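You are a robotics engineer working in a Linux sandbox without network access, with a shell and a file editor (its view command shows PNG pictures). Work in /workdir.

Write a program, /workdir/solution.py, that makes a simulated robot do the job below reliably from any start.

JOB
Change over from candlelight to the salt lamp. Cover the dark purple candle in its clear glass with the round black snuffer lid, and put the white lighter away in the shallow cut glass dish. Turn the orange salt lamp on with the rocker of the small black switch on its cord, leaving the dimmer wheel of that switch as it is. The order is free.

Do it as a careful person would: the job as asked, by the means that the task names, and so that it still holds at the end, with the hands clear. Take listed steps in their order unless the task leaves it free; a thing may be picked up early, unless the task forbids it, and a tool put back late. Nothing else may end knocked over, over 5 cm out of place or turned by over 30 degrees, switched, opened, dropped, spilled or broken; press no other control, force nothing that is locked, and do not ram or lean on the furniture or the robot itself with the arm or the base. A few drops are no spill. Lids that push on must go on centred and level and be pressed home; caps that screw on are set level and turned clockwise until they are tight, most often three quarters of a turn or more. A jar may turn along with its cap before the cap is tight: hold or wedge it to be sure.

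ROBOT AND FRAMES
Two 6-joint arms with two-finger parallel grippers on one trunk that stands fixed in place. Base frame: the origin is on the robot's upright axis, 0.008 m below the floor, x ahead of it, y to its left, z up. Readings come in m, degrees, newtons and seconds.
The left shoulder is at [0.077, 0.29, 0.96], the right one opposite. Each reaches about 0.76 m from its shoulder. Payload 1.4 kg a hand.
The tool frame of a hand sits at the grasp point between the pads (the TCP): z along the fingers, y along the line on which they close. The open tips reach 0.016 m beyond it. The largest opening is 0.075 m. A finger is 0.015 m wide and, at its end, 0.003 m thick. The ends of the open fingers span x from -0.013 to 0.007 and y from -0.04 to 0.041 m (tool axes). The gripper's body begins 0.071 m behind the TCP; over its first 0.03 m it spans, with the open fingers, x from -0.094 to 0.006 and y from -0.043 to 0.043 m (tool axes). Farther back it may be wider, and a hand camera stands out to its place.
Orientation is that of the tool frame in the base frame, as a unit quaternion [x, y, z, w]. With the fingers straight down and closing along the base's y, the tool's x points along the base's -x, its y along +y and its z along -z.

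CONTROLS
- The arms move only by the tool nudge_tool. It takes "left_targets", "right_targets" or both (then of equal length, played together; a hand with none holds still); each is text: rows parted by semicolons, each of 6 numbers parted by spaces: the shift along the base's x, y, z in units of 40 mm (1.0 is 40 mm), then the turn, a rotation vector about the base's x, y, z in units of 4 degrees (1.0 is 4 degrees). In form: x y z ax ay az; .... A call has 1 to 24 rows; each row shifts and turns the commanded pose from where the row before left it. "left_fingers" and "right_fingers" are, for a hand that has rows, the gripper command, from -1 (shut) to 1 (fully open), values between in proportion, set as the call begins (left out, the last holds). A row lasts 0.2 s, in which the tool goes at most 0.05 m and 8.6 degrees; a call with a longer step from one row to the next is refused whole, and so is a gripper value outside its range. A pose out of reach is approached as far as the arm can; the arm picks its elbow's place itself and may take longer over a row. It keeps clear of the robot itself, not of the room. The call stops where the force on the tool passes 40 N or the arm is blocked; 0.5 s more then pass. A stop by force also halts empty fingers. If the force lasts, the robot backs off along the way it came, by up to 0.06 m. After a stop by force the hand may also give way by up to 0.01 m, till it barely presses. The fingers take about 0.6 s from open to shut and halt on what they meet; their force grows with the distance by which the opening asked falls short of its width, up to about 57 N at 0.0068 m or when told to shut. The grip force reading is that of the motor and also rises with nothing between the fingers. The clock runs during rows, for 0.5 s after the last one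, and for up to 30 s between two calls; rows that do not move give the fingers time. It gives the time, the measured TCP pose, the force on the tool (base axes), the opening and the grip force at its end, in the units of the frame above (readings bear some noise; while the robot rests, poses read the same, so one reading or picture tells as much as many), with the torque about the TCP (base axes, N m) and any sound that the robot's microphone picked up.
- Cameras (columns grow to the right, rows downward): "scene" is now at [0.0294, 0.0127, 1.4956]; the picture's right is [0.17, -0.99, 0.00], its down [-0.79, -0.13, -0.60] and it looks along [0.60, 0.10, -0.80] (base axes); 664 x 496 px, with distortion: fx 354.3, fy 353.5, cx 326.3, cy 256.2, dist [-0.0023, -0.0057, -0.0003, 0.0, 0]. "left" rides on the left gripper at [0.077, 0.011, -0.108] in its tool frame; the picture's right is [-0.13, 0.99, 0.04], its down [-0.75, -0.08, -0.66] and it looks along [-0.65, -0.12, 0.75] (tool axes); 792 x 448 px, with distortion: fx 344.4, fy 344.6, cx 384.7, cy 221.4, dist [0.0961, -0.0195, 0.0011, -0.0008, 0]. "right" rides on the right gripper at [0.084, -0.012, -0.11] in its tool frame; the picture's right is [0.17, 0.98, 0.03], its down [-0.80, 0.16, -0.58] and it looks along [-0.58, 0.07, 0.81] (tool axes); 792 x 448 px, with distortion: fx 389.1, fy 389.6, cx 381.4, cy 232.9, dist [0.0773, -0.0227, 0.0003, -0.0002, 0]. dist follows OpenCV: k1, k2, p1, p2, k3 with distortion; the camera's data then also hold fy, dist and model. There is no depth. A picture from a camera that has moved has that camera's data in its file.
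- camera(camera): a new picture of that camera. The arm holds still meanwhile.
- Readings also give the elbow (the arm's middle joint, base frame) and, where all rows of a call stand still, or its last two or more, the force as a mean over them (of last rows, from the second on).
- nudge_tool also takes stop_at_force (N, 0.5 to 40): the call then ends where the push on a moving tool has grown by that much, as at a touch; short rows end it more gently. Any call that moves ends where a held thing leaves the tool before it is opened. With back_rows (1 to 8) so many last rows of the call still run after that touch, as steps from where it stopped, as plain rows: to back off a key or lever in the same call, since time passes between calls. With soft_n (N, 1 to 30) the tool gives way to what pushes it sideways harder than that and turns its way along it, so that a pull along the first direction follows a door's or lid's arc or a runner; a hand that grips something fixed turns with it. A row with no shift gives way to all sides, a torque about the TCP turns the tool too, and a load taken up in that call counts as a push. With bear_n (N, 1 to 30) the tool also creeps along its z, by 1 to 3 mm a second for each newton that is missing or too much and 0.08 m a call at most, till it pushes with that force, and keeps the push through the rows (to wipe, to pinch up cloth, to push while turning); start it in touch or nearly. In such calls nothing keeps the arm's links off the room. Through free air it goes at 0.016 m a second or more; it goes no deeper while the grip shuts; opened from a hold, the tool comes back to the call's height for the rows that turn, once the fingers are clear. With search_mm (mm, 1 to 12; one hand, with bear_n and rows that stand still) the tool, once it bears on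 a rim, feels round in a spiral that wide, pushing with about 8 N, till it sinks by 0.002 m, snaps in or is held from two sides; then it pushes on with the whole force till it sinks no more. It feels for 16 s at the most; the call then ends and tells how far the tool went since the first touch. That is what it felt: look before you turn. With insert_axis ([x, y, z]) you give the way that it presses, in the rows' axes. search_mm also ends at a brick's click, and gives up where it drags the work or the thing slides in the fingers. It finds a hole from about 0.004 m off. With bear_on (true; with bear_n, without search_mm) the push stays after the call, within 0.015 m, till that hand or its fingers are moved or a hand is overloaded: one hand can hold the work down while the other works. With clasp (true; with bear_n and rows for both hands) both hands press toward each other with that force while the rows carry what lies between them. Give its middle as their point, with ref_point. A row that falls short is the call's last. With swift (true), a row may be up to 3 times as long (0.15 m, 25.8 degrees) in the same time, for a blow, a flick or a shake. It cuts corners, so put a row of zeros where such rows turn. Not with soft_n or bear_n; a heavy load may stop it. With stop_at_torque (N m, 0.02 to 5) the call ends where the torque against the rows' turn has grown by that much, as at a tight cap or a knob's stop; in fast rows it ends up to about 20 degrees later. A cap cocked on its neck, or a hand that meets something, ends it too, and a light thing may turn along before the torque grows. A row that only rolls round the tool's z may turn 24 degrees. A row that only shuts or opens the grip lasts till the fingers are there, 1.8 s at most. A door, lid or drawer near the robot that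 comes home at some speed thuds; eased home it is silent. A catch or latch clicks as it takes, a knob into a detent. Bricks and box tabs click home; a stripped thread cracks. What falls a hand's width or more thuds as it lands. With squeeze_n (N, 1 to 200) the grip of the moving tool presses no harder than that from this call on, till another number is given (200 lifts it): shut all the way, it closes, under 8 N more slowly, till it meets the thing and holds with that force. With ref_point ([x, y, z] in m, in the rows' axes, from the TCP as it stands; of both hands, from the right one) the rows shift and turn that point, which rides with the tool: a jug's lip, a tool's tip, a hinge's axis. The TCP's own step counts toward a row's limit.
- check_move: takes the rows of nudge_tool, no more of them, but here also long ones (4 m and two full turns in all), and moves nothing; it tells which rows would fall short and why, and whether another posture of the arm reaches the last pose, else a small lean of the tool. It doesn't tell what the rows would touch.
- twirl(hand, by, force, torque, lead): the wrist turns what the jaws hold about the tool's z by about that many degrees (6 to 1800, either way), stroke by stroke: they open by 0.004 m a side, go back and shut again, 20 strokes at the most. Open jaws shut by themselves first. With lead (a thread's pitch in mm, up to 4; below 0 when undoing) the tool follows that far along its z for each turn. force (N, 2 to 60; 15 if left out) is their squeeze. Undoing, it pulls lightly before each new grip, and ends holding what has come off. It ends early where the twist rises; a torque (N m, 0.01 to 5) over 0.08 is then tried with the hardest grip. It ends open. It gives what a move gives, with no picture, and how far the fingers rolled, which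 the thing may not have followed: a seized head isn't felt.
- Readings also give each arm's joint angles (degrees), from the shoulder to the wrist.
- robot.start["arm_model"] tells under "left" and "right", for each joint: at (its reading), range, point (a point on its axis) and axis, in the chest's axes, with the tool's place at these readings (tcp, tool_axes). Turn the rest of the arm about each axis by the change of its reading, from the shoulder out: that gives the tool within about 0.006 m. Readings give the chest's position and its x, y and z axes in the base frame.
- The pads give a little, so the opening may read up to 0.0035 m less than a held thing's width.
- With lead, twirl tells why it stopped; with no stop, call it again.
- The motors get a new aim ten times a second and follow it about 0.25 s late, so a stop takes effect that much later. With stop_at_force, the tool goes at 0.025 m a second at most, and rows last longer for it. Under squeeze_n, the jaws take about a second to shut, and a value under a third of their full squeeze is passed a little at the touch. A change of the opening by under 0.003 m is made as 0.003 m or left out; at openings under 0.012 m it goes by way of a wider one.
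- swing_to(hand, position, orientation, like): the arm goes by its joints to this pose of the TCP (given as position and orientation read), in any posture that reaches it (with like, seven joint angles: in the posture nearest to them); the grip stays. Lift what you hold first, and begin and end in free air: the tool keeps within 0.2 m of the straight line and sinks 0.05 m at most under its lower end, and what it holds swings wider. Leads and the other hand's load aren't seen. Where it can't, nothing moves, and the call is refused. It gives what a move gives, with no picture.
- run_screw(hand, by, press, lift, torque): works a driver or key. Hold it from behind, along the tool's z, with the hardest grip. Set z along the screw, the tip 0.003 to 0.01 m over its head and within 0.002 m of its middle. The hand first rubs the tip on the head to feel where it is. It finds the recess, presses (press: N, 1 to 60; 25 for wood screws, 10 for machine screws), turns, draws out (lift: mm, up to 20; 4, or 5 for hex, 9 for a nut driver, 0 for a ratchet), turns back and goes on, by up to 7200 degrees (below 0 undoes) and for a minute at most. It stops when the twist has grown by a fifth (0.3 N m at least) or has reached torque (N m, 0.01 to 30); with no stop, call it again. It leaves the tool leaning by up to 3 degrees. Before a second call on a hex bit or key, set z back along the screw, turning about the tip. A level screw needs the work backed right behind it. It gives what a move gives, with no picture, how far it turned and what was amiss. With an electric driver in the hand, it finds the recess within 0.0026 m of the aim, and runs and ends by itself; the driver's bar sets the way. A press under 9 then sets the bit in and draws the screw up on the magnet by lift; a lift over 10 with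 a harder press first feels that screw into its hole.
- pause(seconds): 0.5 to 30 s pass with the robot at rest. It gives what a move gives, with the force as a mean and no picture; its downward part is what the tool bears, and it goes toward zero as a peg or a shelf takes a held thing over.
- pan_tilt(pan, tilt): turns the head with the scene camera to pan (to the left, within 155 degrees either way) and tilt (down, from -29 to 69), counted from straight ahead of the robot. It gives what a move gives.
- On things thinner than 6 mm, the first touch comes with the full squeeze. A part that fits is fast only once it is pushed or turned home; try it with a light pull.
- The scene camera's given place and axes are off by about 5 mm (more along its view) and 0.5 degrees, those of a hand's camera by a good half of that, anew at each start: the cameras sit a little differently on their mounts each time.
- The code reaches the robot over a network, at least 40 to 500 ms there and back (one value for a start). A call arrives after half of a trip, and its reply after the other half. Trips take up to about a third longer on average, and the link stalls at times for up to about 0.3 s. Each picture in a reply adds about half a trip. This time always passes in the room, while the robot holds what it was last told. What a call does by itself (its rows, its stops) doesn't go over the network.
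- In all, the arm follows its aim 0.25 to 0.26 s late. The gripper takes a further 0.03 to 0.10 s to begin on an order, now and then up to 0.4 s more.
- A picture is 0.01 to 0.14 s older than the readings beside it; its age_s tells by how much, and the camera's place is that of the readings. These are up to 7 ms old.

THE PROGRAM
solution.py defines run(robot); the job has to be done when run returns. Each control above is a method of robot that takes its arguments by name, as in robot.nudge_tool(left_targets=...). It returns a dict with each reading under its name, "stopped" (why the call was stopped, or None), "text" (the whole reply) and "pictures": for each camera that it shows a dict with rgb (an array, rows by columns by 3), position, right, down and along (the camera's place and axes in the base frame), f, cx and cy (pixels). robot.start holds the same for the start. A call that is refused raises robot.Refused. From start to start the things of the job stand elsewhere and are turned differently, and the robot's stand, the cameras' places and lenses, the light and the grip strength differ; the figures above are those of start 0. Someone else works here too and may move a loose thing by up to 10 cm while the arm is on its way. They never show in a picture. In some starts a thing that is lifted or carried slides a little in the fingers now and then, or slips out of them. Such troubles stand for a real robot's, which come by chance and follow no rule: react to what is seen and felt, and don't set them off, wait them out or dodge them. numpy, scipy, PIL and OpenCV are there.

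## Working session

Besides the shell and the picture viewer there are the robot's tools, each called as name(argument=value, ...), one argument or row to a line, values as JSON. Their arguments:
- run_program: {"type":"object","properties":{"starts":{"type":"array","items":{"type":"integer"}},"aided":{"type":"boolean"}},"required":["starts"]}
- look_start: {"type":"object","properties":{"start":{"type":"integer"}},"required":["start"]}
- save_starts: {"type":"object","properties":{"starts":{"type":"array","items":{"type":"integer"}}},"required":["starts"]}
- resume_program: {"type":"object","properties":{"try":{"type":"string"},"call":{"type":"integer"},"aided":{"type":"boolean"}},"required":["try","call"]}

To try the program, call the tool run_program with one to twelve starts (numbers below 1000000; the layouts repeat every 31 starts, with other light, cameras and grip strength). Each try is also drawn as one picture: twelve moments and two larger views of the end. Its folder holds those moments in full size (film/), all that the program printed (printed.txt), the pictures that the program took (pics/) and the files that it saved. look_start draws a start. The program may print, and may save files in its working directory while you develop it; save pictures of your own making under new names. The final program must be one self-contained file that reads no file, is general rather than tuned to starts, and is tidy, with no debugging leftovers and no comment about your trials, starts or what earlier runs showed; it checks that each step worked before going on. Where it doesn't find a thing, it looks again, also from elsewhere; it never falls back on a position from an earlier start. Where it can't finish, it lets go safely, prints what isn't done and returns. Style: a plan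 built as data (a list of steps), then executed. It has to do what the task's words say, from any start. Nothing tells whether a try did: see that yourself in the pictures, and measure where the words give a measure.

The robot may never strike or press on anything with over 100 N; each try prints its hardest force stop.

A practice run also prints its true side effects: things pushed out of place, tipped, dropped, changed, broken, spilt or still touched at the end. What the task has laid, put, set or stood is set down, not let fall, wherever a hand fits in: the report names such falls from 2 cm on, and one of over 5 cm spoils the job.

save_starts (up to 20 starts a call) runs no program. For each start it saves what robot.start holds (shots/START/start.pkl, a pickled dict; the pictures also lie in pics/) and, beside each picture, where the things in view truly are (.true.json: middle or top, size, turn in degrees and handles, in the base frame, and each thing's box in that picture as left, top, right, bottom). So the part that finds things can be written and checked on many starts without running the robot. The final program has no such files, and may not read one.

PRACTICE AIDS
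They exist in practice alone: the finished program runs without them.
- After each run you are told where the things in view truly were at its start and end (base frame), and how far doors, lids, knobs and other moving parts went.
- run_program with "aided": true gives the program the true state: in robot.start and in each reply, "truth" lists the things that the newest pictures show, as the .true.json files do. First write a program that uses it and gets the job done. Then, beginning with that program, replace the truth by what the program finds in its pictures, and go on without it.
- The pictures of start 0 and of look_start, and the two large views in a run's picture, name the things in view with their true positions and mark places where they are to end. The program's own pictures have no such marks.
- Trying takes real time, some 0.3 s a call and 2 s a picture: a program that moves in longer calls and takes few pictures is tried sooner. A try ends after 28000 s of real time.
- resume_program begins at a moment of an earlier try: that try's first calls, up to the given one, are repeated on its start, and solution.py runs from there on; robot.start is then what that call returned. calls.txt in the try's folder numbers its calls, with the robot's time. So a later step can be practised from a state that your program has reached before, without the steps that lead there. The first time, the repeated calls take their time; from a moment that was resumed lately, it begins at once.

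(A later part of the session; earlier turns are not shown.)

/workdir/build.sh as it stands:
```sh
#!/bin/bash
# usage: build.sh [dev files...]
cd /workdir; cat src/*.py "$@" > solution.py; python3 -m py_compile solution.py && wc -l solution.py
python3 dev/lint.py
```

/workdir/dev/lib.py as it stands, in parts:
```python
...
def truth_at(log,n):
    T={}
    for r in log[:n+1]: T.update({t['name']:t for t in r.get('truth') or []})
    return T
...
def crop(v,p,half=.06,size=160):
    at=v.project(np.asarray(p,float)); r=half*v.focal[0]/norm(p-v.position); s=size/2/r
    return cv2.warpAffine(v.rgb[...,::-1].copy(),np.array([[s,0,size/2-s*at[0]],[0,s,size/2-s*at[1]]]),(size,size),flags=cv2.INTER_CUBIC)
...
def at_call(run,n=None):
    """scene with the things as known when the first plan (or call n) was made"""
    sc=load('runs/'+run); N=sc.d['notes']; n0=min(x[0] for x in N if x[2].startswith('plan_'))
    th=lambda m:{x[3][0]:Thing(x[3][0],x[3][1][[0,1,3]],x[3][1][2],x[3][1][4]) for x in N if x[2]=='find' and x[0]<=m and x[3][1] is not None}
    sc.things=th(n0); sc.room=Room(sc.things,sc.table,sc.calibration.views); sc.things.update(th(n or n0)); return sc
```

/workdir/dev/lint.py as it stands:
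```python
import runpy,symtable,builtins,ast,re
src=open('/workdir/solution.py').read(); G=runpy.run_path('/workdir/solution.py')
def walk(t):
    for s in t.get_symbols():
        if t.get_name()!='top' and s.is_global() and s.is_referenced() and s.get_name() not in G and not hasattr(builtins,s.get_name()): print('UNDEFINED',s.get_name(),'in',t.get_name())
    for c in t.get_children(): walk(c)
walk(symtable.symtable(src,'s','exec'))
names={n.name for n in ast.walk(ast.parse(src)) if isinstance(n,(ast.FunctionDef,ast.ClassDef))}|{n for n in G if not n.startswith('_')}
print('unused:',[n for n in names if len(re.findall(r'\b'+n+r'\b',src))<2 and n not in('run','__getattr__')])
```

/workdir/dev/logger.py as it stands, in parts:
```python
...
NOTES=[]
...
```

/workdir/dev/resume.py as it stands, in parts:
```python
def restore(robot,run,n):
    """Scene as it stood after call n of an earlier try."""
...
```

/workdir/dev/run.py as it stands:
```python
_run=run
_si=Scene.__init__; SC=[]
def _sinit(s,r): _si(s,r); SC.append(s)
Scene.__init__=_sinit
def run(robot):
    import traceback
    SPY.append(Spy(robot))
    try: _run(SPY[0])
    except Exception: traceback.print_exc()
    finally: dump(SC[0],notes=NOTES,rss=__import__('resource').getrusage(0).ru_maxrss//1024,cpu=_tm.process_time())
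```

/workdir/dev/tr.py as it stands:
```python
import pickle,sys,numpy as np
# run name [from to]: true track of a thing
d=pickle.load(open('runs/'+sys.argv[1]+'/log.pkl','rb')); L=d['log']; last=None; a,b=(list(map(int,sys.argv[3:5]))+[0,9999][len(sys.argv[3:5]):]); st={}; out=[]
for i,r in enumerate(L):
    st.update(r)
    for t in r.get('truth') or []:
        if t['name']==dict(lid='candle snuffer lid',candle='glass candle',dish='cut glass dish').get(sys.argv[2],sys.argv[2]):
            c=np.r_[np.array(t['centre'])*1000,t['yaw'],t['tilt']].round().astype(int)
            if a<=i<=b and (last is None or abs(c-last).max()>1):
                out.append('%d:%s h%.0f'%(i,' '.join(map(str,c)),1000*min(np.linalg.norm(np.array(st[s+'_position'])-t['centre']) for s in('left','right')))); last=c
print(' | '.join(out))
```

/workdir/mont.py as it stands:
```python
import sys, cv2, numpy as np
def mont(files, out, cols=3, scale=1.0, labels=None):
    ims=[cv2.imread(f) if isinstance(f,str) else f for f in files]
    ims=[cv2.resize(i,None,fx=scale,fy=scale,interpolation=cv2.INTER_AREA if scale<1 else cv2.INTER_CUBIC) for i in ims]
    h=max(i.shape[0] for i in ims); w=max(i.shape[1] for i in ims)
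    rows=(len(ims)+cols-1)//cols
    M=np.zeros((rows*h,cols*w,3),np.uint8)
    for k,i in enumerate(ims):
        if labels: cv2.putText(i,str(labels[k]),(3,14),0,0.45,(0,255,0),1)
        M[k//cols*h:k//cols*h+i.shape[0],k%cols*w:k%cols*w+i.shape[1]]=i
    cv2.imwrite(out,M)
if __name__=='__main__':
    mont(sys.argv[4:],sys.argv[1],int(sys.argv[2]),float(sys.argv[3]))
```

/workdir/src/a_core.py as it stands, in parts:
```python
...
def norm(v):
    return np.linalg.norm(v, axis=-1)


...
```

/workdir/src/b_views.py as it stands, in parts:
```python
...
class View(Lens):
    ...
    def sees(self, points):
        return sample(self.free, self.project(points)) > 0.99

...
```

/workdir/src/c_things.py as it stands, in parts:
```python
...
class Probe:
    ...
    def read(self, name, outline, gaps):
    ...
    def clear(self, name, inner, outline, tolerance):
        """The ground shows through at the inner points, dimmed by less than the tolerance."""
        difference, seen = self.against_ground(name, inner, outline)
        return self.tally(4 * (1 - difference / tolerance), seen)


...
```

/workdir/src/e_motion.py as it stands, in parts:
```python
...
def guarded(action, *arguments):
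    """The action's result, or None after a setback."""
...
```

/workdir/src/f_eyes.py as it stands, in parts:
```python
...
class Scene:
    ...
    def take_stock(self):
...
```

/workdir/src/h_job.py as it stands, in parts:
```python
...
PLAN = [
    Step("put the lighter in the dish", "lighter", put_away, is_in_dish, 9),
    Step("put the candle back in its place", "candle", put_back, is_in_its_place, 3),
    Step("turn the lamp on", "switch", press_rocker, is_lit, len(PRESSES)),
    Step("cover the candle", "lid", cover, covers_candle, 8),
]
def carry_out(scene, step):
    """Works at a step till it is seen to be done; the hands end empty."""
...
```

run_program(
  starts=[250,260,261,262,264],
  aided=true,
)

```text
start 250: the program ran to its end; ended at 318 s after 153 calls; force stops 0; side effects: none; picture: runs/044_start250/film.png
truly, at the start (base frame, m): candle snuffer lid middle [0.461, 0.041, 0.78], turned 47.0 degrees; glass candle middle [0.648, -0.035, 0.805], turned -151.0 degrees; lighter middle [0.674, 0.078, 0.772], turned -68.0 degrees; cut glass dish middle [0.585, 0.115, 0.778], turned -113.0 degrees; salt lamp switch middle [0.75, -0.17, 0.781], turned to -12.0 degrees (shut -12.0, open 12.0); lipstick cap middle [0.391, 0.13, 0.816], turned -151.0 degrees; lipstick middle [0.391, 0.13, 0.8], turned -151.0 degrees; lipstick cap middle [0.448, 0.185, 0.816], turned -120.0 degrees; lipstick middle [0.448, 0.185, 0.8], turned -120.0 degrees; lipstick cap middle [0.493, 0.12, 0.816], turned -152.0 degrees; lipstick middle [0.493, 0.12, 0.8], turned -152.0 degrees; palette lid middle [0.51, 0.294, 0.777], turned to -0.0 degrees (shut 0.0, open 135.0); eyeshadow palette middle [0.51, 0.294, 0.771], turned -22.0 degrees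; eyeshadow pot lid middle [0.628, 0.214, 0.787], turned -130.0 degrees; eyeshadow pot middle [0.628, 0.214, 0.777], turned -130.0 degrees; swatch card middle [0.604, 0.358, 0.767], turned -124.0 degrees
truly, at the end (base frame, m): candle snuffer lid middle [0.647, -0.036, 0.856], turned 30.0 degrees; glass candle middle [0.648, -0.035, 0.805], turned -151.0 degrees; lighter middle [0.581, 0.126, 0.79], turned -68.0 degrees; cut glass dish middle [0.585, 0.115, 0.778], turned -113.0 degrees; salt lamp switch middle [0.75, -0.17, 0.781], turned to 12.0 degrees (shut -12.0, open 12.0)
truly, parts that move: salt lamp switch turns from -12 (shut) to 12 (open) degrees: -12 at the start, -12 to 12 on the way, 12 at the end; palette lid turns from 0 (shut) to 135 (open) degrees: -0 at the start, -0 to -0 on the way, -0 at the end; lighter button slides from 0 (shut) to 4 (open) mm: -0 at the start, -0 to -0 on the way, -0 at the end; dimmer dial turns from -120 (shut) to 120 (open) degrees: 120 at the start, 120 to 120 on the way, 120 at the end; sliding window slides from 0 (shut) to 400 (open) mm: 0 at the start, 0 to 0 on the way, 0 at the end

start 260: the program ran to its end; ended at 311 s after 160 calls; force stops 0; side effects: none; picture: runs/044_start260/film.png
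truly, at the start (base frame, m): candle snuffer lid middle [0.464, 0.04, 0.778], turned -116.0 degrees; glass candle middle [0.535, -0.05, 0.803], turned 178.0 degrees; lighter middle [0.685, -0.013, 0.771], turned 41.0 degrees; cut glass dish middle [0.562, 0.09, 0.776], turned -75.0 degrees; salt lamp switch middle [0.733, -0.197, 0.779], turned to -12.0 degrees (shut -12.0, open 12.0); lipstick cap middle [0.435, 0.159, 0.814], turned -97.0 degrees; lipstick cap middle [0.455, 0.108, 0.814], turned -167.0 degrees; lipstick middle [0.435, 0.159, 0.798], turned -97.0 degrees; lipstick middle [0.455, 0.108, 0.798], turned -167.0 degrees; lipstick cap middle [0.485, 0.15, 0.814], turned -132.0 degrees; lipstick middle [0.485, 0.15, 0.798], turned -132.0 degrees; palette lid middle [0.518, 0.243, 0.776], turned to -0.0 degrees (shut 0.0, open 135.0); eyeshadow palette middle [0.518, 0.243, 0.769], turned -75.0 degrees; eyeshadow pot lid middle [0.626, 0.223, 0.785], turned -120.0 degrees; eyeshadow pot middle [0.626, 0.223, 0.775], turned -120.0 degrees; makeup sponge middle [0.689, 0.132, 0.784]
truly, at the end (base frame, m): candle snuffer lid middle [0.537, -0.05, 0.854], turned -164.0 degrees; glass candle middle [0.535, -0.05, 0.803], turned 178.0 degrees; lighter middle [0.553, 0.077, 0.789], turned 52.0 degrees; cut glass dish middle [0.561, 0.089, 0.776], turned -74.0 degrees; salt lamp switch middle [0.733, -0.197, 0.779], turned to 12.0 degrees (shut -12.0, open 12.0)
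truly, parts that move: salt lamp switch turns from -12 (shut) to 12 (open) degrees: -12 at the start, -12 to 12 on the way, 12 at the end; palette lid turns from 0 (shut) to 135 (open) degrees: -0 at the start, -0 to -0 on the way, -0 at the end; dimmer dial turns from -120 (shut) to 120 (open) degrees: 120 at the start, 120 to 120 on the way, 120 at the end; lighter button slides from 0 (shut) to 4 (open) mm: -0 at the start, -0 to -0 on the way, -0 at the end

start 261: the program ran to its end; ended at 361 s after 161 calls; force stops 0; side effects: none; picture: runs/044_start261/film.png
truly, at the start (base frame, m): candle snuffer lid middle [0.479, 0.056, 0.777], turned 169.0 degrees; glass candle middle [0.675, -0.035, 0.802], turned -119.0 degrees; lighter middle [0.604, 0.025, 0.769], turned 52.0 degrees; cut glass dish middle [0.572, 0.122, 0.775], turned -121.0 degrees; salt lamp switch middle [0.752, -0.169, 0.778], turned to -12.0 degrees (shut -12.0, open 12.0); lipstick cap middle [0.372, 0.16, 0.813], turned -155.0 degrees; lipstick middle [0.372, 0.16, 0.797], turned -155.0 degrees; lipstick cap middle [0.457, 0.195, 0.813], turned 178.0 degrees; lipstick middle [0.457, 0.195, 0.797], turned 178.0 degrees; lipstick cap middle [0.507, 0.208, 0.813], turned -135.0 degrees; lipstick middle [0.507, 0.208, 0.797], turned -135.0 degrees; palette lid middle [0.559, 0.297, 0.775], turned to -0.0 degrees (shut 0.0, open 135.0); eyeshadow palette middle [0.559, 0.298, 0.768], turned -53.0 degrees; eyeshadow pot lid middle [0.628, 0.197, 0.784], turned -124.0 degrees; eyeshadow pot middle [0.628, 0.197, 0.774], turned -124.0 degrees; lighter button middle [0.632, 0.051, 0.769], slid to -0.0 (shut 0.0, open 0.004)
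truly, at the end (base frame, m): candle snuffer lid middle [0.676, -0.034, 0.853], turned 151.0 degrees; glass candle middle [0.675, -0.035, 0.802], turned -119.0 degrees; lighter middle [0.589, 0.124, 0.788], turned 14.0 degrees; cut glass dish middle [0.572, 0.122, 0.775], turned -121.0 degrees; salt lamp switch middle [0.752, -0.169, 0.778], turned to 12.0 degrees (shut -12.0, open 12.0)
truly, parts that move: salt lamp switch turns from -12 (shut) to 12 (open) degrees: -12 at the start, -12 to 12 on the way, 12 at the end; palette lid turns from 0 (shut) to 135 (open) degrees: -0 at the start, -0 to -0 on the way, -0 at the end; lighter button slides from 0 (shut) to 4 (open) mm: -0 at the start, -0 to -0 on the way, -0 at the end; dimmer dial turns from -120 (shut) to 120 (open) degrees: 120 at the start, 120 to 120 on the way, 120 at the end

start 262: the program ran to its end; ended at 334 s after 173 calls; force stops 0; side effects: none; picture: runs/044_start262/film.png
truly, at the start (base frame, m): candle snuffer lid middle [0.593, 0.2, 0.771], turned 40.0 degrees; glass candle middle [0.59, 0.024, 0.796], turned -164.0 degrees; lighter middle [0.672, 0.051, 0.764], turned 82.0 degrees; cut glass dish middle [0.521, 0.139, 0.769], turned -138.0 degrees; salt lamp switch middle [0.738, -0.128, 0.773], turned to -12.0 degrees (shut -12.0, open 12.0); lipstick cap middle [0.411, 0.232, 0.808], turned -166.0 degrees; lipstick middle [0.411, 0.232, 0.791], turned -166.0 degrees; lipstick cap middle [0.461, 0.235, 0.808], turned -167.0 degrees; lipstick middle [0.461, 0.235, 0.791], turned -167.0 degrees; lipstick cap middle [0.514, 0.235, 0.808], turned -136.0 degrees; lipstick middle [0.514, 0.235, 0.791], turned -136.0 degrees; palette lid middle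 [0.564, 0.322, 0.769], turned to -0.0 degrees (shut 0.0, open 135.0); eyeshadow palette middle [0.564, 0.322, 0.762], turned -109.0 degrees; eyeshadow pot lid middle [0.659, 0.29, 0.778], turned -157.0 degrees; eyeshadow pot middle [0.659, 0.29, 0.769], turned -157.0 degrees; nail polish cap middle [0.711, 0.262, 0.796], turned -148.0 degrees
truly, at the end (base frame, m): candle snuffer lid middle [0.64, -0.024, 0.848], turned -32.0 degrees; glass candle middle [0.639, -0.02, 0.796], turned -168.0 degrees; lighter middle [0.512, 0.141, 0.782], turned 174.0 degrees; cut glass dish middle [0.523, 0.138, 0.769], turned -138.0 degrees; salt lamp switch middle [0.738, -0.128, 0.773], turned to 12.0 degrees (shut -12.0, open 12.0)
truly, parts that move: salt lamp switch turns from -12 (shut) to 12 (open) degrees: -12 at the start, -12 to 12 on the way, 12 at the end; palette lid turns from 0 (shut) to 135 (open) degrees: -0 at the start, -0 to -0 on the way, -0 at the end; dimmer dial turns from -120 (shut) to 120 (open) degrees: 120 at the start, 120 to 120 on the way, 120 at the end; lighter button slides from 0 (shut) to 4 (open) mm: -0 at the start, -0 to -0 on the way, -0 at the end

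start 264: the program ran to its end; ended at 461 s after 222 calls; force stops 0; side effects: none; picture: runs/044_start264/film.png
truly, at the start (base frame, m): candle snuffer lid middle [0.591, 0.127, 0.778], turned -157.0 degrees; glass candle middle [0.636, -0.093, 0.803], turned -86.0 degrees; lighter middle [0.691, 0.037, 0.77], turned 70.0 degrees; cut glass dish middle [0.537, 0.006, 0.776], turned -145.0 degrees; salt lamp switch middle [0.732, -0.205, 0.779], turned to -12.0 degrees (shut -12.0, open 12.0); lipstick cap middle [0.475, 0.192, 0.814], turned -162.0 degrees; lipstick middle [0.475, 0.192, 0.798], turned -162.0 degrees; lipstick cap middle [0.522, 0.125, 0.814], turned -149.0 degrees; lipstick cap middle [0.525, 0.168, 0.814], turned -138.0 degrees; lipstick middle [0.522, 0.125, 0.798], turned -149.0 degrees; lipstick middle [0.525, 0.168, 0.798], turned -138.0 degrees; palette lid middle [0.588, 0.246, 0.775], turned to -0.0 degrees (shut 0.0, open 135.0); eyeshadow palette middle [0.588, 0.246, 0.769], turned -114.0 degrees; dimmer dial middle [0.711, -0.182, 0.783], turned to 120.0 degrees (shut -120.0, open 120.0); cord switch middle [0.722, -0.193, 0.772], turned 132.0 degrees; eyeshadow pot lid middle [0.672, 0.241, 0.785], turned -135.0 degrees
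truly, at the end (base frame, m): candle snuffer lid middle [0.637, -0.092, 0.854], turned 173.0 degrees; glass candle middle [0.636, -0.093, 0.803], turned -86.0 degrees; lighter middle [0.538, 0.018, 0.789], turned 77.0 degrees; cut glass dish middle [0.536, 0.006, 0.776], turned -151.0 degrees
truly, parts that move: salt lamp switch turns from -12 (shut) to 12 (open) degrees: -12 at the start, -12 to 12 on the way, 12 at the end; palette lid turns from 0 (shut) to 135 (open) degrees: -0 at the start, -0 to -0 on the way, -0 at the end; dimmer dial turns from -120 (shut) to 120 (open) degrees: 120 at the start, 120 to 120 on the way, 120 at the end; lighter button slides from 0 (shut) to 4 (open) mm: -0 at the start, -0 to -0 on the way, -0 at the end
```

```bash
cd /workdir && W=800 python3 dev/brief.py '044_start26[24]'; cat dev/resume.py; sed -n 143,149p runs/043_start250/calls.txt | cut -c1-120
```

```text
== 044_start262 L14 174 calls 640MB: v21 can None|v21 can None|v25 can None|76 take l c9 t44|grip21.9|90 set l c0 t35|v40 lig s0.90 h18 e[2 -1]{d11 z13 t9}|dark|112 press r c5 t46|lit|136 take l c8 t48|grip15.8|148 set l c4 t47|v57 lid s0.80 h76 e[1 0]{d4 z52 t0}|lit
== 044_start264 L16 223 calls 644MB: 54 take r c10 t53|grip21.5|71 set r c0 t45|v30 lig s0.90 h22 e[0 -0]{d5 z16 t12}|91 take r c1 t27|v32 lig None|v35 lig s0.88 h22 e[1 -0]{d5 z16 t12}|grip22.0|111 set r c0 t38|v41 lig s0.92 h18 e[1 -1]{d14 z13 t10}|dark|136 press r c4 t38|lit|159 take l c11 t18|159 push l c8 t21|159 way r c15 t36|v57 lid s0.89 h-0 e[1 -0]{d186 z-25 t0}|183 take r c5 t43|grip15.9|198 set r c3 t42|v65 lid s0.86 h76 e[0 -1]{d1 z51 t0}|lit
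def restore(robot,run,n):
    """Scene as it stood after call n of an earlier try."""
    d=_pk.load(open('/workdir/runs/'+run+'/log.pkl','rb')); L=d['log'][:n+1]
    spy=Spy(robot); SPY.append(spy); now=spy.log[0]; spy.log=list(L); spy.start=L[0]
    sc=Scene(spy); sc.calibration.fix=d['fix']; sc.calibration.table=d['table']
    for e in d['views']:
        if e['ncall']>n: break
        v=View.__new__(View); v.__dict__.update(e); v.rgb=cv2.imdecode(v.rgb,1)
        v.free=np.unpackbits(v.free)[:v.shape[0]*v.shape[1]].reshape(v.shape).astype(np.float32)
        v.light=blur(v.rgb@np.float32([0.4,0.45,0.15]),0.6); VIEWS.append(v)
    sc.calibration.views=[VIEWS[i] for i in d['survey']]
    sc.workers=[a for a in sc.arms if a.side in d['workers']]
    for r in L[1:]:
        sc.link.state.update({k:x for k,x in r.items() if k!='pictures'})
        for a in sc.arms:
            t=r['args'].get(a.side+'_targets')
            if t:
                for w in t.split(';'):
                    row=np.array(w.split(),float); a.aim=(a.aim[0]+row[:3]*.04,spin(row[3:]*4)@a.aim[1])
                a.grip=(r['args'][a.side+'_fingers']+1)/2*FULL_OPENING
                if r['stopped']: a.aim=a.read_pose()
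    for a in sc.arms: a.camera.place=d['place'][a.side]; a.goal=a.pose()
    for x in d.get('notes',[]):
        if x[0]<=n:
            NOTES.append(x)
            if x[2]=='find' and x[3][1] is not None: sc.things[x[3][0]]=Thing(x[3][0],x[3][1][[0,1,3]],x[3][1][2])
    for k in KINDS:
        if not NOTES or k not in sc.things: sc.things[k]=sc.find(k,sc.calibration.views,sc.things['lamp'].foot if k=='switch' else np.r_[d['things']['lid'][0][:2],sc.table],.18 if k=='switch' else .35)
    sc.room=Room(sc.things,sc.table,sc.calibration.views)
    return sc
143 340.4 s nudge_tool
144 342.1 s nudge_tool
145 342.4 s camera
146 342.8 s camera
147 344.4 s nudge_tool
148 350.0 s nudge_tool
149 350.3 s camera
```

```bash
cd /workdir && cat > dev/x10.py <<'E'
def _run(robot):
    robot=robot._r; SPY.clear()
    sc=restore(robot,'043_start250',146); new=dict(sc.things); new['lighter'].slope=[x for x in NOTES if x[2]=='find' and x[3][0]=='lighter'][-1][3][1][4]
    sc.active=sc.arms[1]; sc.take_stock(); sc.things.update(new); sc.unsure.clear()
    print(carry_out(sc,PLAN[-1])); guarded(sc.stand_back); print([carry_out(sc,s) for s in PLAN])
E
./build.sh dev/logger.py dev/resume.py dev/run.py dev/x10.py
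```

```text
2141 solution.py
unused: []
```

resume_program(
  try="043_start250",
  call=146,
  aided=true,
)

```text
start 250: the program ran to its end; ended at 488 s after 81 calls; force stops 0; side effects: none; picture: runs/045_start250/film.png
truly, at the start (base frame, m): candle snuffer lid middle [0.461, 0.041, 0.78], turned 47.0 degrees; glass candle middle [0.648, -0.035, 0.805], turned -151.0 degrees; lighter middle [0.674, 0.078, 0.772], turned -68.0 degrees; cut glass dish middle [0.585, 0.115, 0.778], turned -113.0 degrees; salt lamp switch middle [0.75, -0.17, 0.781], turned to -12.0 degrees (shut -12.0, open 12.0); lipstick cap middle [0.391, 0.13, 0.816], turned -151.0 degrees; lipstick middle [0.391, 0.13, 0.8], turned -151.0 degrees; lipstick cap middle [0.448, 0.185, 0.816], turned -120.0 degrees; lipstick middle [0.448, 0.185, 0.8], turned -120.0 degrees; lipstick cap middle [0.493, 0.12, 0.816], turned -152.0 degrees; lipstick middle [0.493, 0.12, 0.8], turned -152.0 degrees; palette lid middle [0.51, 0.294, 0.777], turned to -0.0 degrees (shut 0.0, open 135.0); eyeshadow palette middle [0.51, 0.294, 0.771], turned -22.0 degrees; eyeshadow pot lid middle [0.628, 0.214, 0.787], turned -130.0 degrees; eyeshadow pot middle [0.628, 0.214, 0.777], turned -130.0 degrees; swatch card middle [0.604, 0.358, 0.767], turned -124.0 degrees
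truly, at the end (base frame, m): candle snuffer lid middle [0.685, -0.025, 0.856], turned 30.0 degrees; glass candle middle [0.687, -0.024, 0.805], turned -150.0 degrees; lighter middle [0.574, 0.116, 0.79], turned 12.0 degrees; cut glass dish middle [0.586, 0.115, 0.778], turned -113.0 degrees; salt lamp switch middle [0.749, -0.17, 0.781], turned to 12.0 degrees (shut -12.0, open 12.0)
truly, parts that move: salt lamp switch turns from -12 (shut) to 12 (open) degrees: -12 at the start, -12 to 12 on the way, 12 at the end; palette lid turns from 0 (shut) to 135 (open) degrees: -0 at the start, -0 to -0 on the way, -0 at the end; lighter button slides from 0 (shut) to 4 (open) mm: -0 at the start, -0 to -0 on the way, -0 at the end; dimmer dial turns from -120 (shut) to 120 (open) degrees: 120 at the start, 120 to 120 on the way, 120 at the end; sliding window slides from 0 (shut) to 400 (open) mm: 0 at the start, 0 to 0 on the way, 0 at the end
True
[True, True, True, True]
```

```bash
cd /workdir && ./build.sh dev/logger.py dev/run.py; rm -rf bak6; cp -r src bak6
```

```text
2106 solution.py
unused: []
```

run_program(
  starts=[267,269,271,275,276],
  aided=true,
)

```text
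start 267: the program ran to its end; ended at 265 s after 136 calls; force stops 0; side effects: none; picture: runs/046_start267/film.png
truly, at the start (base frame, m): candle snuffer lid middle [0.427, -0.257, 0.782], turned -17.0 degrees; glass candle middle [0.449, -0.418, 0.807], turned 10.0 degrees; lighter middle [0.609, -0.372, 0.775], turned -143.0 degrees; cut glass dish middle [0.575, -0.291, 0.78], turned -165.0 degrees; salt lamp switch middle [0.493, -0.609, 0.783], turned to -12.0 degrees (shut -12.0, open 12.0); lipstick cap middle [0.425, -0.159, 0.818], turned 149.0 degrees; lipstick middle [0.425, -0.159, 0.802], turned 149.0 degrees; lipstick cap middle [0.474, -0.127, 0.818], turned -114.0 degrees; lipstick middle [0.474, -0.127, 0.802], turned -114.0 degrees; lipstick cap middle [0.545, -0.161, 0.818], turned 168.0 degrees; lipstick middle [0.545, -0.161, 0.802], turned 168.0 degrees; lighter button middle [0.575, -0.39, 0.775], slid to -0.0 (shut 0.0, open 0.004); dimmer dial middle [0.49, -0.578, 0.787], turned to 120.0 degrees (shut -120.0, open 120.0); palette lid middle [0.633, -0.121, 0.779], turned to -0.0 degrees (shut 0.0, open 135.0); eyeshadow palette middle [0.633, -0.121, 0.773], turned -112.0 degrees; cord switch middle [0.491, -0.593, 0.776], turned 97.0 degrees
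truly, at the end (base frame, m): candle snuffer lid middle [0.448, -0.419, 0.858], turned -17.0 degrees; glass candle middle [0.449, -0.418, 0.807], turned 10.0 degrees; lighter middle [0.566, -0.286, 0.793], turned 151.0 degrees; cut glass dish middle [0.576, -0.291, 0.78], turned -165.0 degrees; salt lamp switch middle [0.493, -0.609, 0.783], turned to 12.0 degrees (shut -12.0, open 12.0)
truly, parts that move: salt lamp switch turns from -12 (shut) to 12 (open) degrees: -12 at the start, -12 to 12 on the way, 12 at the end; lighter button slides from 0 (shut) to 4 (open) mm: -0 at the start, -0 to -0 on the way, -0 at the end; dimmer dial turns from -120 (shut) to 120 (open) degrees: 120 at the start, 120 to 120 on the way, 120 at the end; palette lid turns from 0 (shut) to 135 (open) degrees: -0 at the start, -0 to -0 on the way, -0 at the end

start 269: the program ran to its end; ended at 409 s after 197 calls; force stops 0; side effects: none; picture: runs/046_start269/film.png
truly, at the start (base frame, m): candle snuffer lid middle [0.5, -0.074, 0.778], turned 42.0 degrees; glass candle middle [0.582, -0.133, 0.804], turned 32.0 degrees; lighter middle [0.646, -0.082, 0.771], turned 82.0 degrees; cut glass dish middle [0.607, 0.049, 0.776], turned -125.0 degrees; salt lamp switch middle [0.717, -0.273, 0.78], turned to -12.0 degrees (shut -12.0, open 12.0); lipstick cap middle [0.404, 0.111, 0.815], turned 179.0 degrees; lipstick middle [0.404, 0.111, 0.798], turned 179.0 degrees; lipstick cap middle [0.449, 0.09, 0.815], turned 163.0 degrees; lipstick middle [0.449, 0.09, 0.798], turned 163.0 degrees; lipstick cap middle [0.491, 0.146, 0.815], turned -136.0 degrees; lipstick middle [0.491, 0.146, 0.798], turned -136.0 degrees; palette lid middle [0.56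, 0.233, 0.777], turned to -0.0 degrees (shut 0.0, open 135.0); eyeshadow palette middle [0.56, 0.233, 0.77], turned -72.0 degrees; lighter button middle [0.657, -0.046, 0.771], slid to -0.0 (shut 0.0, open 0.004)
truly, at the end (base frame, m): candle snuffer lid middle [0.582, -0.136, 0.855], turned 30.0 degrees; glass candle middle [0.582, -0.133, 0.804], turned 32.0 degrees; lighter middle [0.594, 0.048, 0.789], turned -169.0 degrees; cut glass dish middle [0.605, 0.05, 0.776], turned -125.0 degrees; salt lamp switch middle [0.717, -0.274, 0.78], turned to 12.0 degrees (shut -12.0, open 12.0)
truly, parts that move: salt lamp switch turns from -12 (shut) to 12 (open) degrees: -12 at the start, -12 to 12 on the way, 12 at the end; palette lid turns from 0 (shut) to 135 (open) degrees: -0 at the start, -0 to -0 on the way, -0 at the end; lighter button slides from 0 (shut) to 4 (open) mm: -0 at the start, -0 to -0 on the way, -0 at the end; dimmer dial turns from -120 (shut) to 120 (open) degrees: 120 at the start, 120 to 120 on the way, 120 at the end
Setback: the lighter is no longer where it was

start 271: the program ran to its end; ended at 1016 s after 400 calls; force stops 0; side effects: lighter tipped; picture: runs/046_start271/film.png
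truly, at the start (base frame, m): candle snuffer lid middle [0.47, 0.039, 0.776], turned -167.0 degrees; glass candle middle [0.566, -0.019, 0.801], turned -83.0 degrees; lighter middle [0.68, -0.006, 0.769], turned -89.0 degrees; cut glass dish middle [0.561, 0.113, 0.774], turned -35.0 degrees; salt lamp switch middle [0.72, -0.179, 0.778], turned to -12.0 degrees (shut -12.0, open 12.0); lipstick cap middle [0.362, 0.086, 0.813], turned -95.0 degrees; lipstick cap middle [0.4, 0.171, 0.813], turned -125.0 degrees; lipstick middle [0.362, 0.086, 0.796], turned -95.0 degrees; lipstick middle [0.4, 0.171, 0.796], turned -125.0 degrees; lipstick cap middle [0.461, 0.174, 0.813], turned -133.0 degrees; lipstick middle [0.461, 0.174, 0.796], turned -133.0 degrees; palette lid middle [0.535, 0.283, 0.775], turned to -0.0 degrees (shut 0.0, open 135.0); eyeshadow palette middle [0.535, 0.283, 0.768], turned -22.0 degrees; eyeshadow pot lid middle [0.585, 0.2, 0.783], turned -128.0 degrees; eyeshadow pot middle [0.585, 0.2, 0.774], turned -128.0 degrees; swatch card middle [0.556, 0.343, 0.764], turned -122.0 degrees
truly, at the end (base frame, m): candle snuffer lid middle [0.47, 0.039, 0.776], turned -167.0 degrees; glass candle middle [0.596, -0.101, 0.801], turned -88.0 degrees; lighter middle [0.569, 0.027, 0.775], turned -33.0 degrees; cut glass dish middle [0.561, 0.113, 0.774], turned -35.0 degrees; salt lamp switch middle [0.72, -0.179, 0.778], turned to -12.0 degrees (shut -12.0, open 12.0); lipstick cap middle [0.362, 0.086, 0.813], turned -95.0 degrees; lipstick cap middle [0.4, 0.171, 0.813], turned -125.0 degrees; lipstick cap middle [0.461, 0.174, 0.813], turned -133.0 degrees; lipstick middle [0.362, 0.086, 0.796], turned -95.0 degrees; lipstick middle [0.4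, 0.171, 0.796], turned -125.0 degrees; lipstick middle [0.461, 0.174, 0.796], turned -133.0 degrees; eyeshadow pot lid middle [0.585, 0.2, 0.783], turned -128.0 degrees; eyeshadow pot middle [0.585, 0.2, 0.774], turned -128.0 degrees; nail polish cap middle [0.643, 0.205, 0.801], turned -140.0 degrees; makeup sponge middle [0.655, 0.146, 0.782]; palette lid middle [0.535, 0.283, 0.775], turned to -0.0 degrees (shut 0.0, open 135.0)
truly, parts that move: salt lamp switch turns from -12 (shut) to 12 (open) degrees: -12 at the start, -12 to -12 on the way, -12 at the end; palette lid turns from 0 (shut) to 135 (open) degrees: -0 at the start, -0 to -0 on the way, -0 at the end; lighter button slides from 0 (shut) to 4 (open) mm: -0 at the start, -0 to -0 on the way, -0 at the end; dimmer dial turns from -120 (shut) to 120 (open) degrees: 120 at the start, 120 to 120 on the way, 120 at the end; mirror head turns from 0 (shut) to 180 (open) degrees: 0 at the start, 0 to 0 on the way, 0 at the end
Setback: the left arm was stopped: stopped in row 8 (left hand): the held thing left the tool; the commanded pose is now the measured one
Setback: the lighter is nowhere in sight
Setback: the lighter is nowhere in sight
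Setback: the lighter is nowhere in sight
Setback: the lighter is nowhere in sight
Traceback (most recent call last):
  File "solution.py", line 2104, in run
    try: _run(SPY[0])
         ~~~~^^^^^^^^
  File "solution.py", line 2036, in run
    done = guarded(work, Scene(robot)) or []
           ~~~~~~~^^^^^^^^^^^^^^^^^^^^
  File "solution.py", line 917, in guarded
    return action(*arguments)
  File "solution.py", line 2030, in work
    done = [step for step in PLAN if carry_out(scene, step)]
                                     ~~~~~~~~~^^^^^^^^^^^^^
  File "solution.py", line 2013, in carry_out
    scene.check(scene.look_with_head())
    ~~~~~~~~~~~^^^^^^^^^^^^^^^^^^^^^^^^
  File "solution.py", line 1412, in check
    self.things[name] = self.inspect(name, thing.foot) or self.search(name, thing.foot)
                                                          ~~~~~~~~~~~^^^^^^^^^^^^^^^^^^
  File "solution.py", line 1380, in search
    guess = self.find(name, views, near, spread + 0.06)
  File "solution.py", line 2077, in g
    t=_tm.process_time(); r=f(*a,**k)
                            ~^^^^^^^^
  File "solution.py", line 1338, in find
    views, kind = self.unhidden(name, views), KINDS[name]
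                  ~~~~~~~~~~~~~^^^^^^^^^^^^^
  File "solution.py", line 1324, in unhidden
    return [view.past([thing.corners(-0.003) for thing in self.screens(name)]) for view in views]
            ~~~~~~~~~^^^^^^^^^^^^^^^^^^^^^^^^^^^^^^^^^^^^^^^^^^^^^^^^^^^^^^^^^
  File "solution.py", line 280, in past
    cv2.fillConvexPoly(view.free, self.outline(corners), 0)
    ~~~~~~~~~~~~~~~~~~^^^^^^^^^^^^^^^^^^^^^^^^^^^^^^^^^^^^^
cv2.error: OpenCV(4.12.0) :-1: error: (-5:Bad argument) in function 'fillConvexPoly'
> Overload resolution failed:
>  - img data type = bool is not supported
>  - Expected Ptr<cv::UMat> for argument 'img'

start 275: the program ran to its end; ended at 289 s after 161 calls; force stops 0; side effects: none; picture: runs/046_start275/film.png
truly, at the start (base frame, m): candle snuffer lid middle [0.31, 0.39, 0.772], turned 81.0 degrees; glass candle middle [0.491, 0.46, 0.797], turned -82.0 degrees; lighter middle [0.419, 0.442, 0.764], turned 135.0 degrees; cut glass dish middle [0.333, 0.542, 0.77], turned -66.0 degrees; salt lamp switch middle [0.658, 0.454, 0.773], turned to -12.0 degrees (shut -12.0, open 12.0); lighter button middle [0.397, 0.473, 0.764], slid to -0.0 (shut 0.0, open 0.004); glass lid middle [0.501, 0.616, 0.829], turned -90.0 degrees; makeup sponge middle [0.387, 0.646, 0.777]; cotton swab middle [0.505, 0.61, 0.793], turned -153.0 degrees; cotton swab middle [0.501, 0.615, 0.795], turned -152.0 degrees; cotton swab middle [0.508, 0.61, 0.79], turned -128.0 degrees; cotton swab middle [0.512, 0.607, 0.79], turned -128.0 degrees; cotton swab middle [0.503, 0.614, 0.79], turned -128.0 degrees; cotton swab middle [0.499, 0.617, 0.79], turned -128.0 degrees; cotton swab middle [0.495, 0.621, 0.79], turned -128.0 degrees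; palette lid middle [0.194, 0.608, 0.769], turned to -0.0 degrees (shut 0.0, open 135.0)
truly, at the end (base frame, m): candle snuffer lid middle [0.493, 0.53, 0.848], turned 69.0 degrees; glass candle middle [0.494, 0.53, 0.797], turned -82.0 degrees; lighter middle [0.349, 0.537, 0.783], turned -18.0 degrees; cut glass dish middle [0.334, 0.545, 0.77], turned -65.0 degrees; salt lamp switch middle [0.658, 0.455, 0.773], turned to 12.0 degrees (shut -12.0, open 12.0)
truly, parts that move: salt lamp switch turns from -12 (shut) to 12 (open) degrees: -12 at the start, -12 to 12 on the way, 12 at the end; lighter button slides from 0 (shut) to 4 (open) mm: -0 at the start, -0 to -0 on the way, -0 at the end; palette lid turns from 0 (shut) to 135 (open) degrees: -0 at the start, -0 to -0 on the way, -0 at the end; dimmer dial turns from -120 (shut) to 120 (open) degrees: 120 at the start, 120 to 120 on the way, 120 at the end; mirror head turns from 0 (shut) to 180 (open) degrees: 0 at the start, 0 to 0 on the way, 0 at the end

start 276: the program ran to its end; ended at 370 s after 195 calls; force stops 0; side effects: none; picture: runs/046_start276/film.png
truly, at the start (base frame, m): candle snuffer lid middle [0.516, -0.033, 0.778], turned -46.0 degrees; glass candle middle [0.671, -0.101, 0.803], turned 33.0 degrees; lighter middle [0.705, -0.159, 0.771], turned -144.0 degrees; cut glass dish middle [0.652, 0.041, 0.776], turned -137.0 degrees; salt lamp switch middle [0.736, -0.276, 0.779], turned to -12.0 degrees (shut -12.0, open 12.0); lipstick cap middle [0.472, 0.113, 0.814], turned -157.0 degrees; lipstick middle [0.472, 0.113, 0.798], turned -157.0 degrees; lipstick cap middle [0.545, 0.047, 0.814], turned -101.0 degrees; lipstick cap middle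 [0.555, 0.102, 0.814], turned -138.0 degrees; lipstick middle [0.545, 0.047, 0.798], turned -101.0 degrees; lipstick middle [0.555, 0.102, 0.798], turned -138.0 degrees; palette lid middle [0.59, 0.191, 0.775], turned to -0.0 degrees (shut 0.0, open 135.0); eyeshadow palette middle [0.59, 0.191, 0.769], turned -109.0 degrees
truly, at the end (base frame, m): candle snuffer lid middle [0.67, -0.1, 0.854], turned -61.0 degrees; glass candle middle [0.671, -0.101, 0.803], turned 33.0 degrees; lighter middle [0.663, 0.054, 0.789], turned -128.0 degrees; cut glass dish middle [0.652, 0.041, 0.776], turned -137.0 degrees; salt lamp switch middle [0.736, -0.277, 0.779], turned to 12.0 degrees (shut -12.0, open 12.0)
truly, parts that move: salt lamp switch turns from -12 (shut) to 12 (open) degrees: -12 at the start, -12 to 12 on the way, 12 at the end; palette lid turns from 0 (shut) to 135 (open) degrees: -0 at the start, -0 to -0 on the way, -0 at the end; lighter button slides from 0 (shut) to 4 (open) mm: -0 at the start, -0 to -0 on the way, -0 at the end; dimmer dial turns from -120 (shut) to 120 (open) degrees: 120 at the start, 120 to 120 on the way, 120 at the end
Setback: the right arm was stopped: stopped in row 6 (right hand): the held thing left the tool; the commanded pose is now the measured one
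Setback: the right arm was stopped: stopped in row 5 (right hand): the held thing left the tool; the commanded pose is now the measured one
```

```bash
cd /workdir && W=700 python3 dev/brief.py '046_start271'; W=1000 python3 dev/brief.py '046_start276'; python3 dev/tr.py 046_start271 lighter; python3 dev/tr.py 046_start276 lighter 0 90; python3 dev/tr.py 046_start276 lid; cat > dev/t75.py <<'E'
exec(open('dev/lib.py').read())
sc=at_call('046_start271',200); T=truth_at(sc.log,len(sc.log)); t=T['lighter']; print(t,T['lighter button'])
f=np.array(t['centre']); n0=[x[0] for x in sc.d['notes'] if x[2]=='SETBACK'][0]
W=[v for v in sc.V if v.ncall>n0 and v.sees(f) and norm(v.position-f)<.26][:10]
f0=np.array(sc.T['lighter']['centre']); W0=sorted([v for v in sc.V if v.ncall<n0 and v.sees(f0)],key=lambda v:norm(v.position-f0))[:5]
cv2.imwrite('tmp.png',np.vstack([np.hstack([crop(v,g,.06,240) for v in w]) for w,g in((W[:5],f),(W[5:],f),(W0,f0))]))
E
python3 dev/t75.py
```

```text
== 046_start271 L23 401 calls 711MB: v21 can None|v21 can None|v25 can None|v29 can s0.74 h0 e[1 -0]|v32 can s0.75 h0 e[0 -0]|77 take NONE|77 push l c8 t46|77 way r c13 t32|v38 lig s0.95 h0 e[1 0]{d144 z-5 t0}|103 take l c5 t37|grip22.9|117 set l c0 t28|118 SETBACK the left row 8 (left hand): the held thing left th|v44 lig None|v48 lig None|v51 lig None|v54 lig None|v57 lig None|v60 lig None|v63 lig None|174 SETBACK the lighter is nowhere in sight|v64 lig None|v67 lig None|v71 lig None|v74 lig None|v77 lig None|v80 lig None|v83 lig None|v86 lig None|226 SETBACK the lighter is nowhere in sight|v90 lig None|v94 lig None|v97 lig None|v100 lig None|v103 lig None|v106 lig None|v109 lig None|281 SETBACK the lighter is nowhere in sigh
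== 046_start276 L28 196 calls 640MB: 55 take r c7 t43|grip21.6|71 SETBACK the right row 6 (right hand): the held thing left |v28 lig s0.95 h-0 e[-2 -2]{d208 z-5 t0}|79 take r c7 t43|grip21.7|92 set r c2 t53|v36 lig s0.94 h18 e[-1 0]{d17 z13 t11}|dark|116 press r c4 t40|lit|138 take r c4 t45|grip15.8|150 SETBACK the right row 5 (right hand): the held thing left |v51 lid s0.96 h-0 e[-1 1]{d174 z-25 t0}|158 take r c4 t45|grip15.8|170 set r c3 t45|v59 lid s0.89 h76 e[-1 0]{d1 z51 t0}|lit
0:680 -6 769 -89 0 h473 | 88:677 -6 769 -89 0 h29 | 89:666 -8 769 -88 0 h28 | 90:656 -10 769 -87 0 h28 | 91:645 -14 769 -87 0 h28 | 92:634 -17 769 -86 0 h28 | 93:625 -20 769 -85 0 h28 | 95:621 -18 769 -84 0 h58 | 116:621 -21 769 -71 2 h24 | 117:622 -18 808 -71 2 h25 | 118:569 27 775 -33 90 h77
0:705 -159 771 -144 0 h485 | 70:705 -158 771 -146 0 h27 | 71:696 -162 771 -145 0 h48
0:516 -33 778 -46 0 h349 | 150:510 -36 778 -49 0 h46 | 170:504 -39 815 -49 2 h10 | 171:639 -115 914 -61 8 h10 | 174:666 -104 904 -61 1 h10 | 175:669 -103 902 -61 0 h9 | 176:668 -103 885 -61 0 h10 | 177:670 -101 881 -61 0 h9 | 178:669 -101 868 -61 0 h10 | 179:668 -101 857 -61 1 h9 | 180:670 -100 855 -61 1 h9
{'name': 'lighter', 'centre': [0.569, 0.027, 0.775], 'size': [0.08, 0.022, 0.012], 'yaw': -33.0, 'tilt': 90, 'foot_top_z': [0.763, 0.786]} {'name': 'lighter button', 'centre': [0.6, 0.007, 0.768], 'moves': 'slides', 'axis': [-0.84, 0.54, 0.0], 'now': -0.0, 'shut_open': [0.0, 0.004]}
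```

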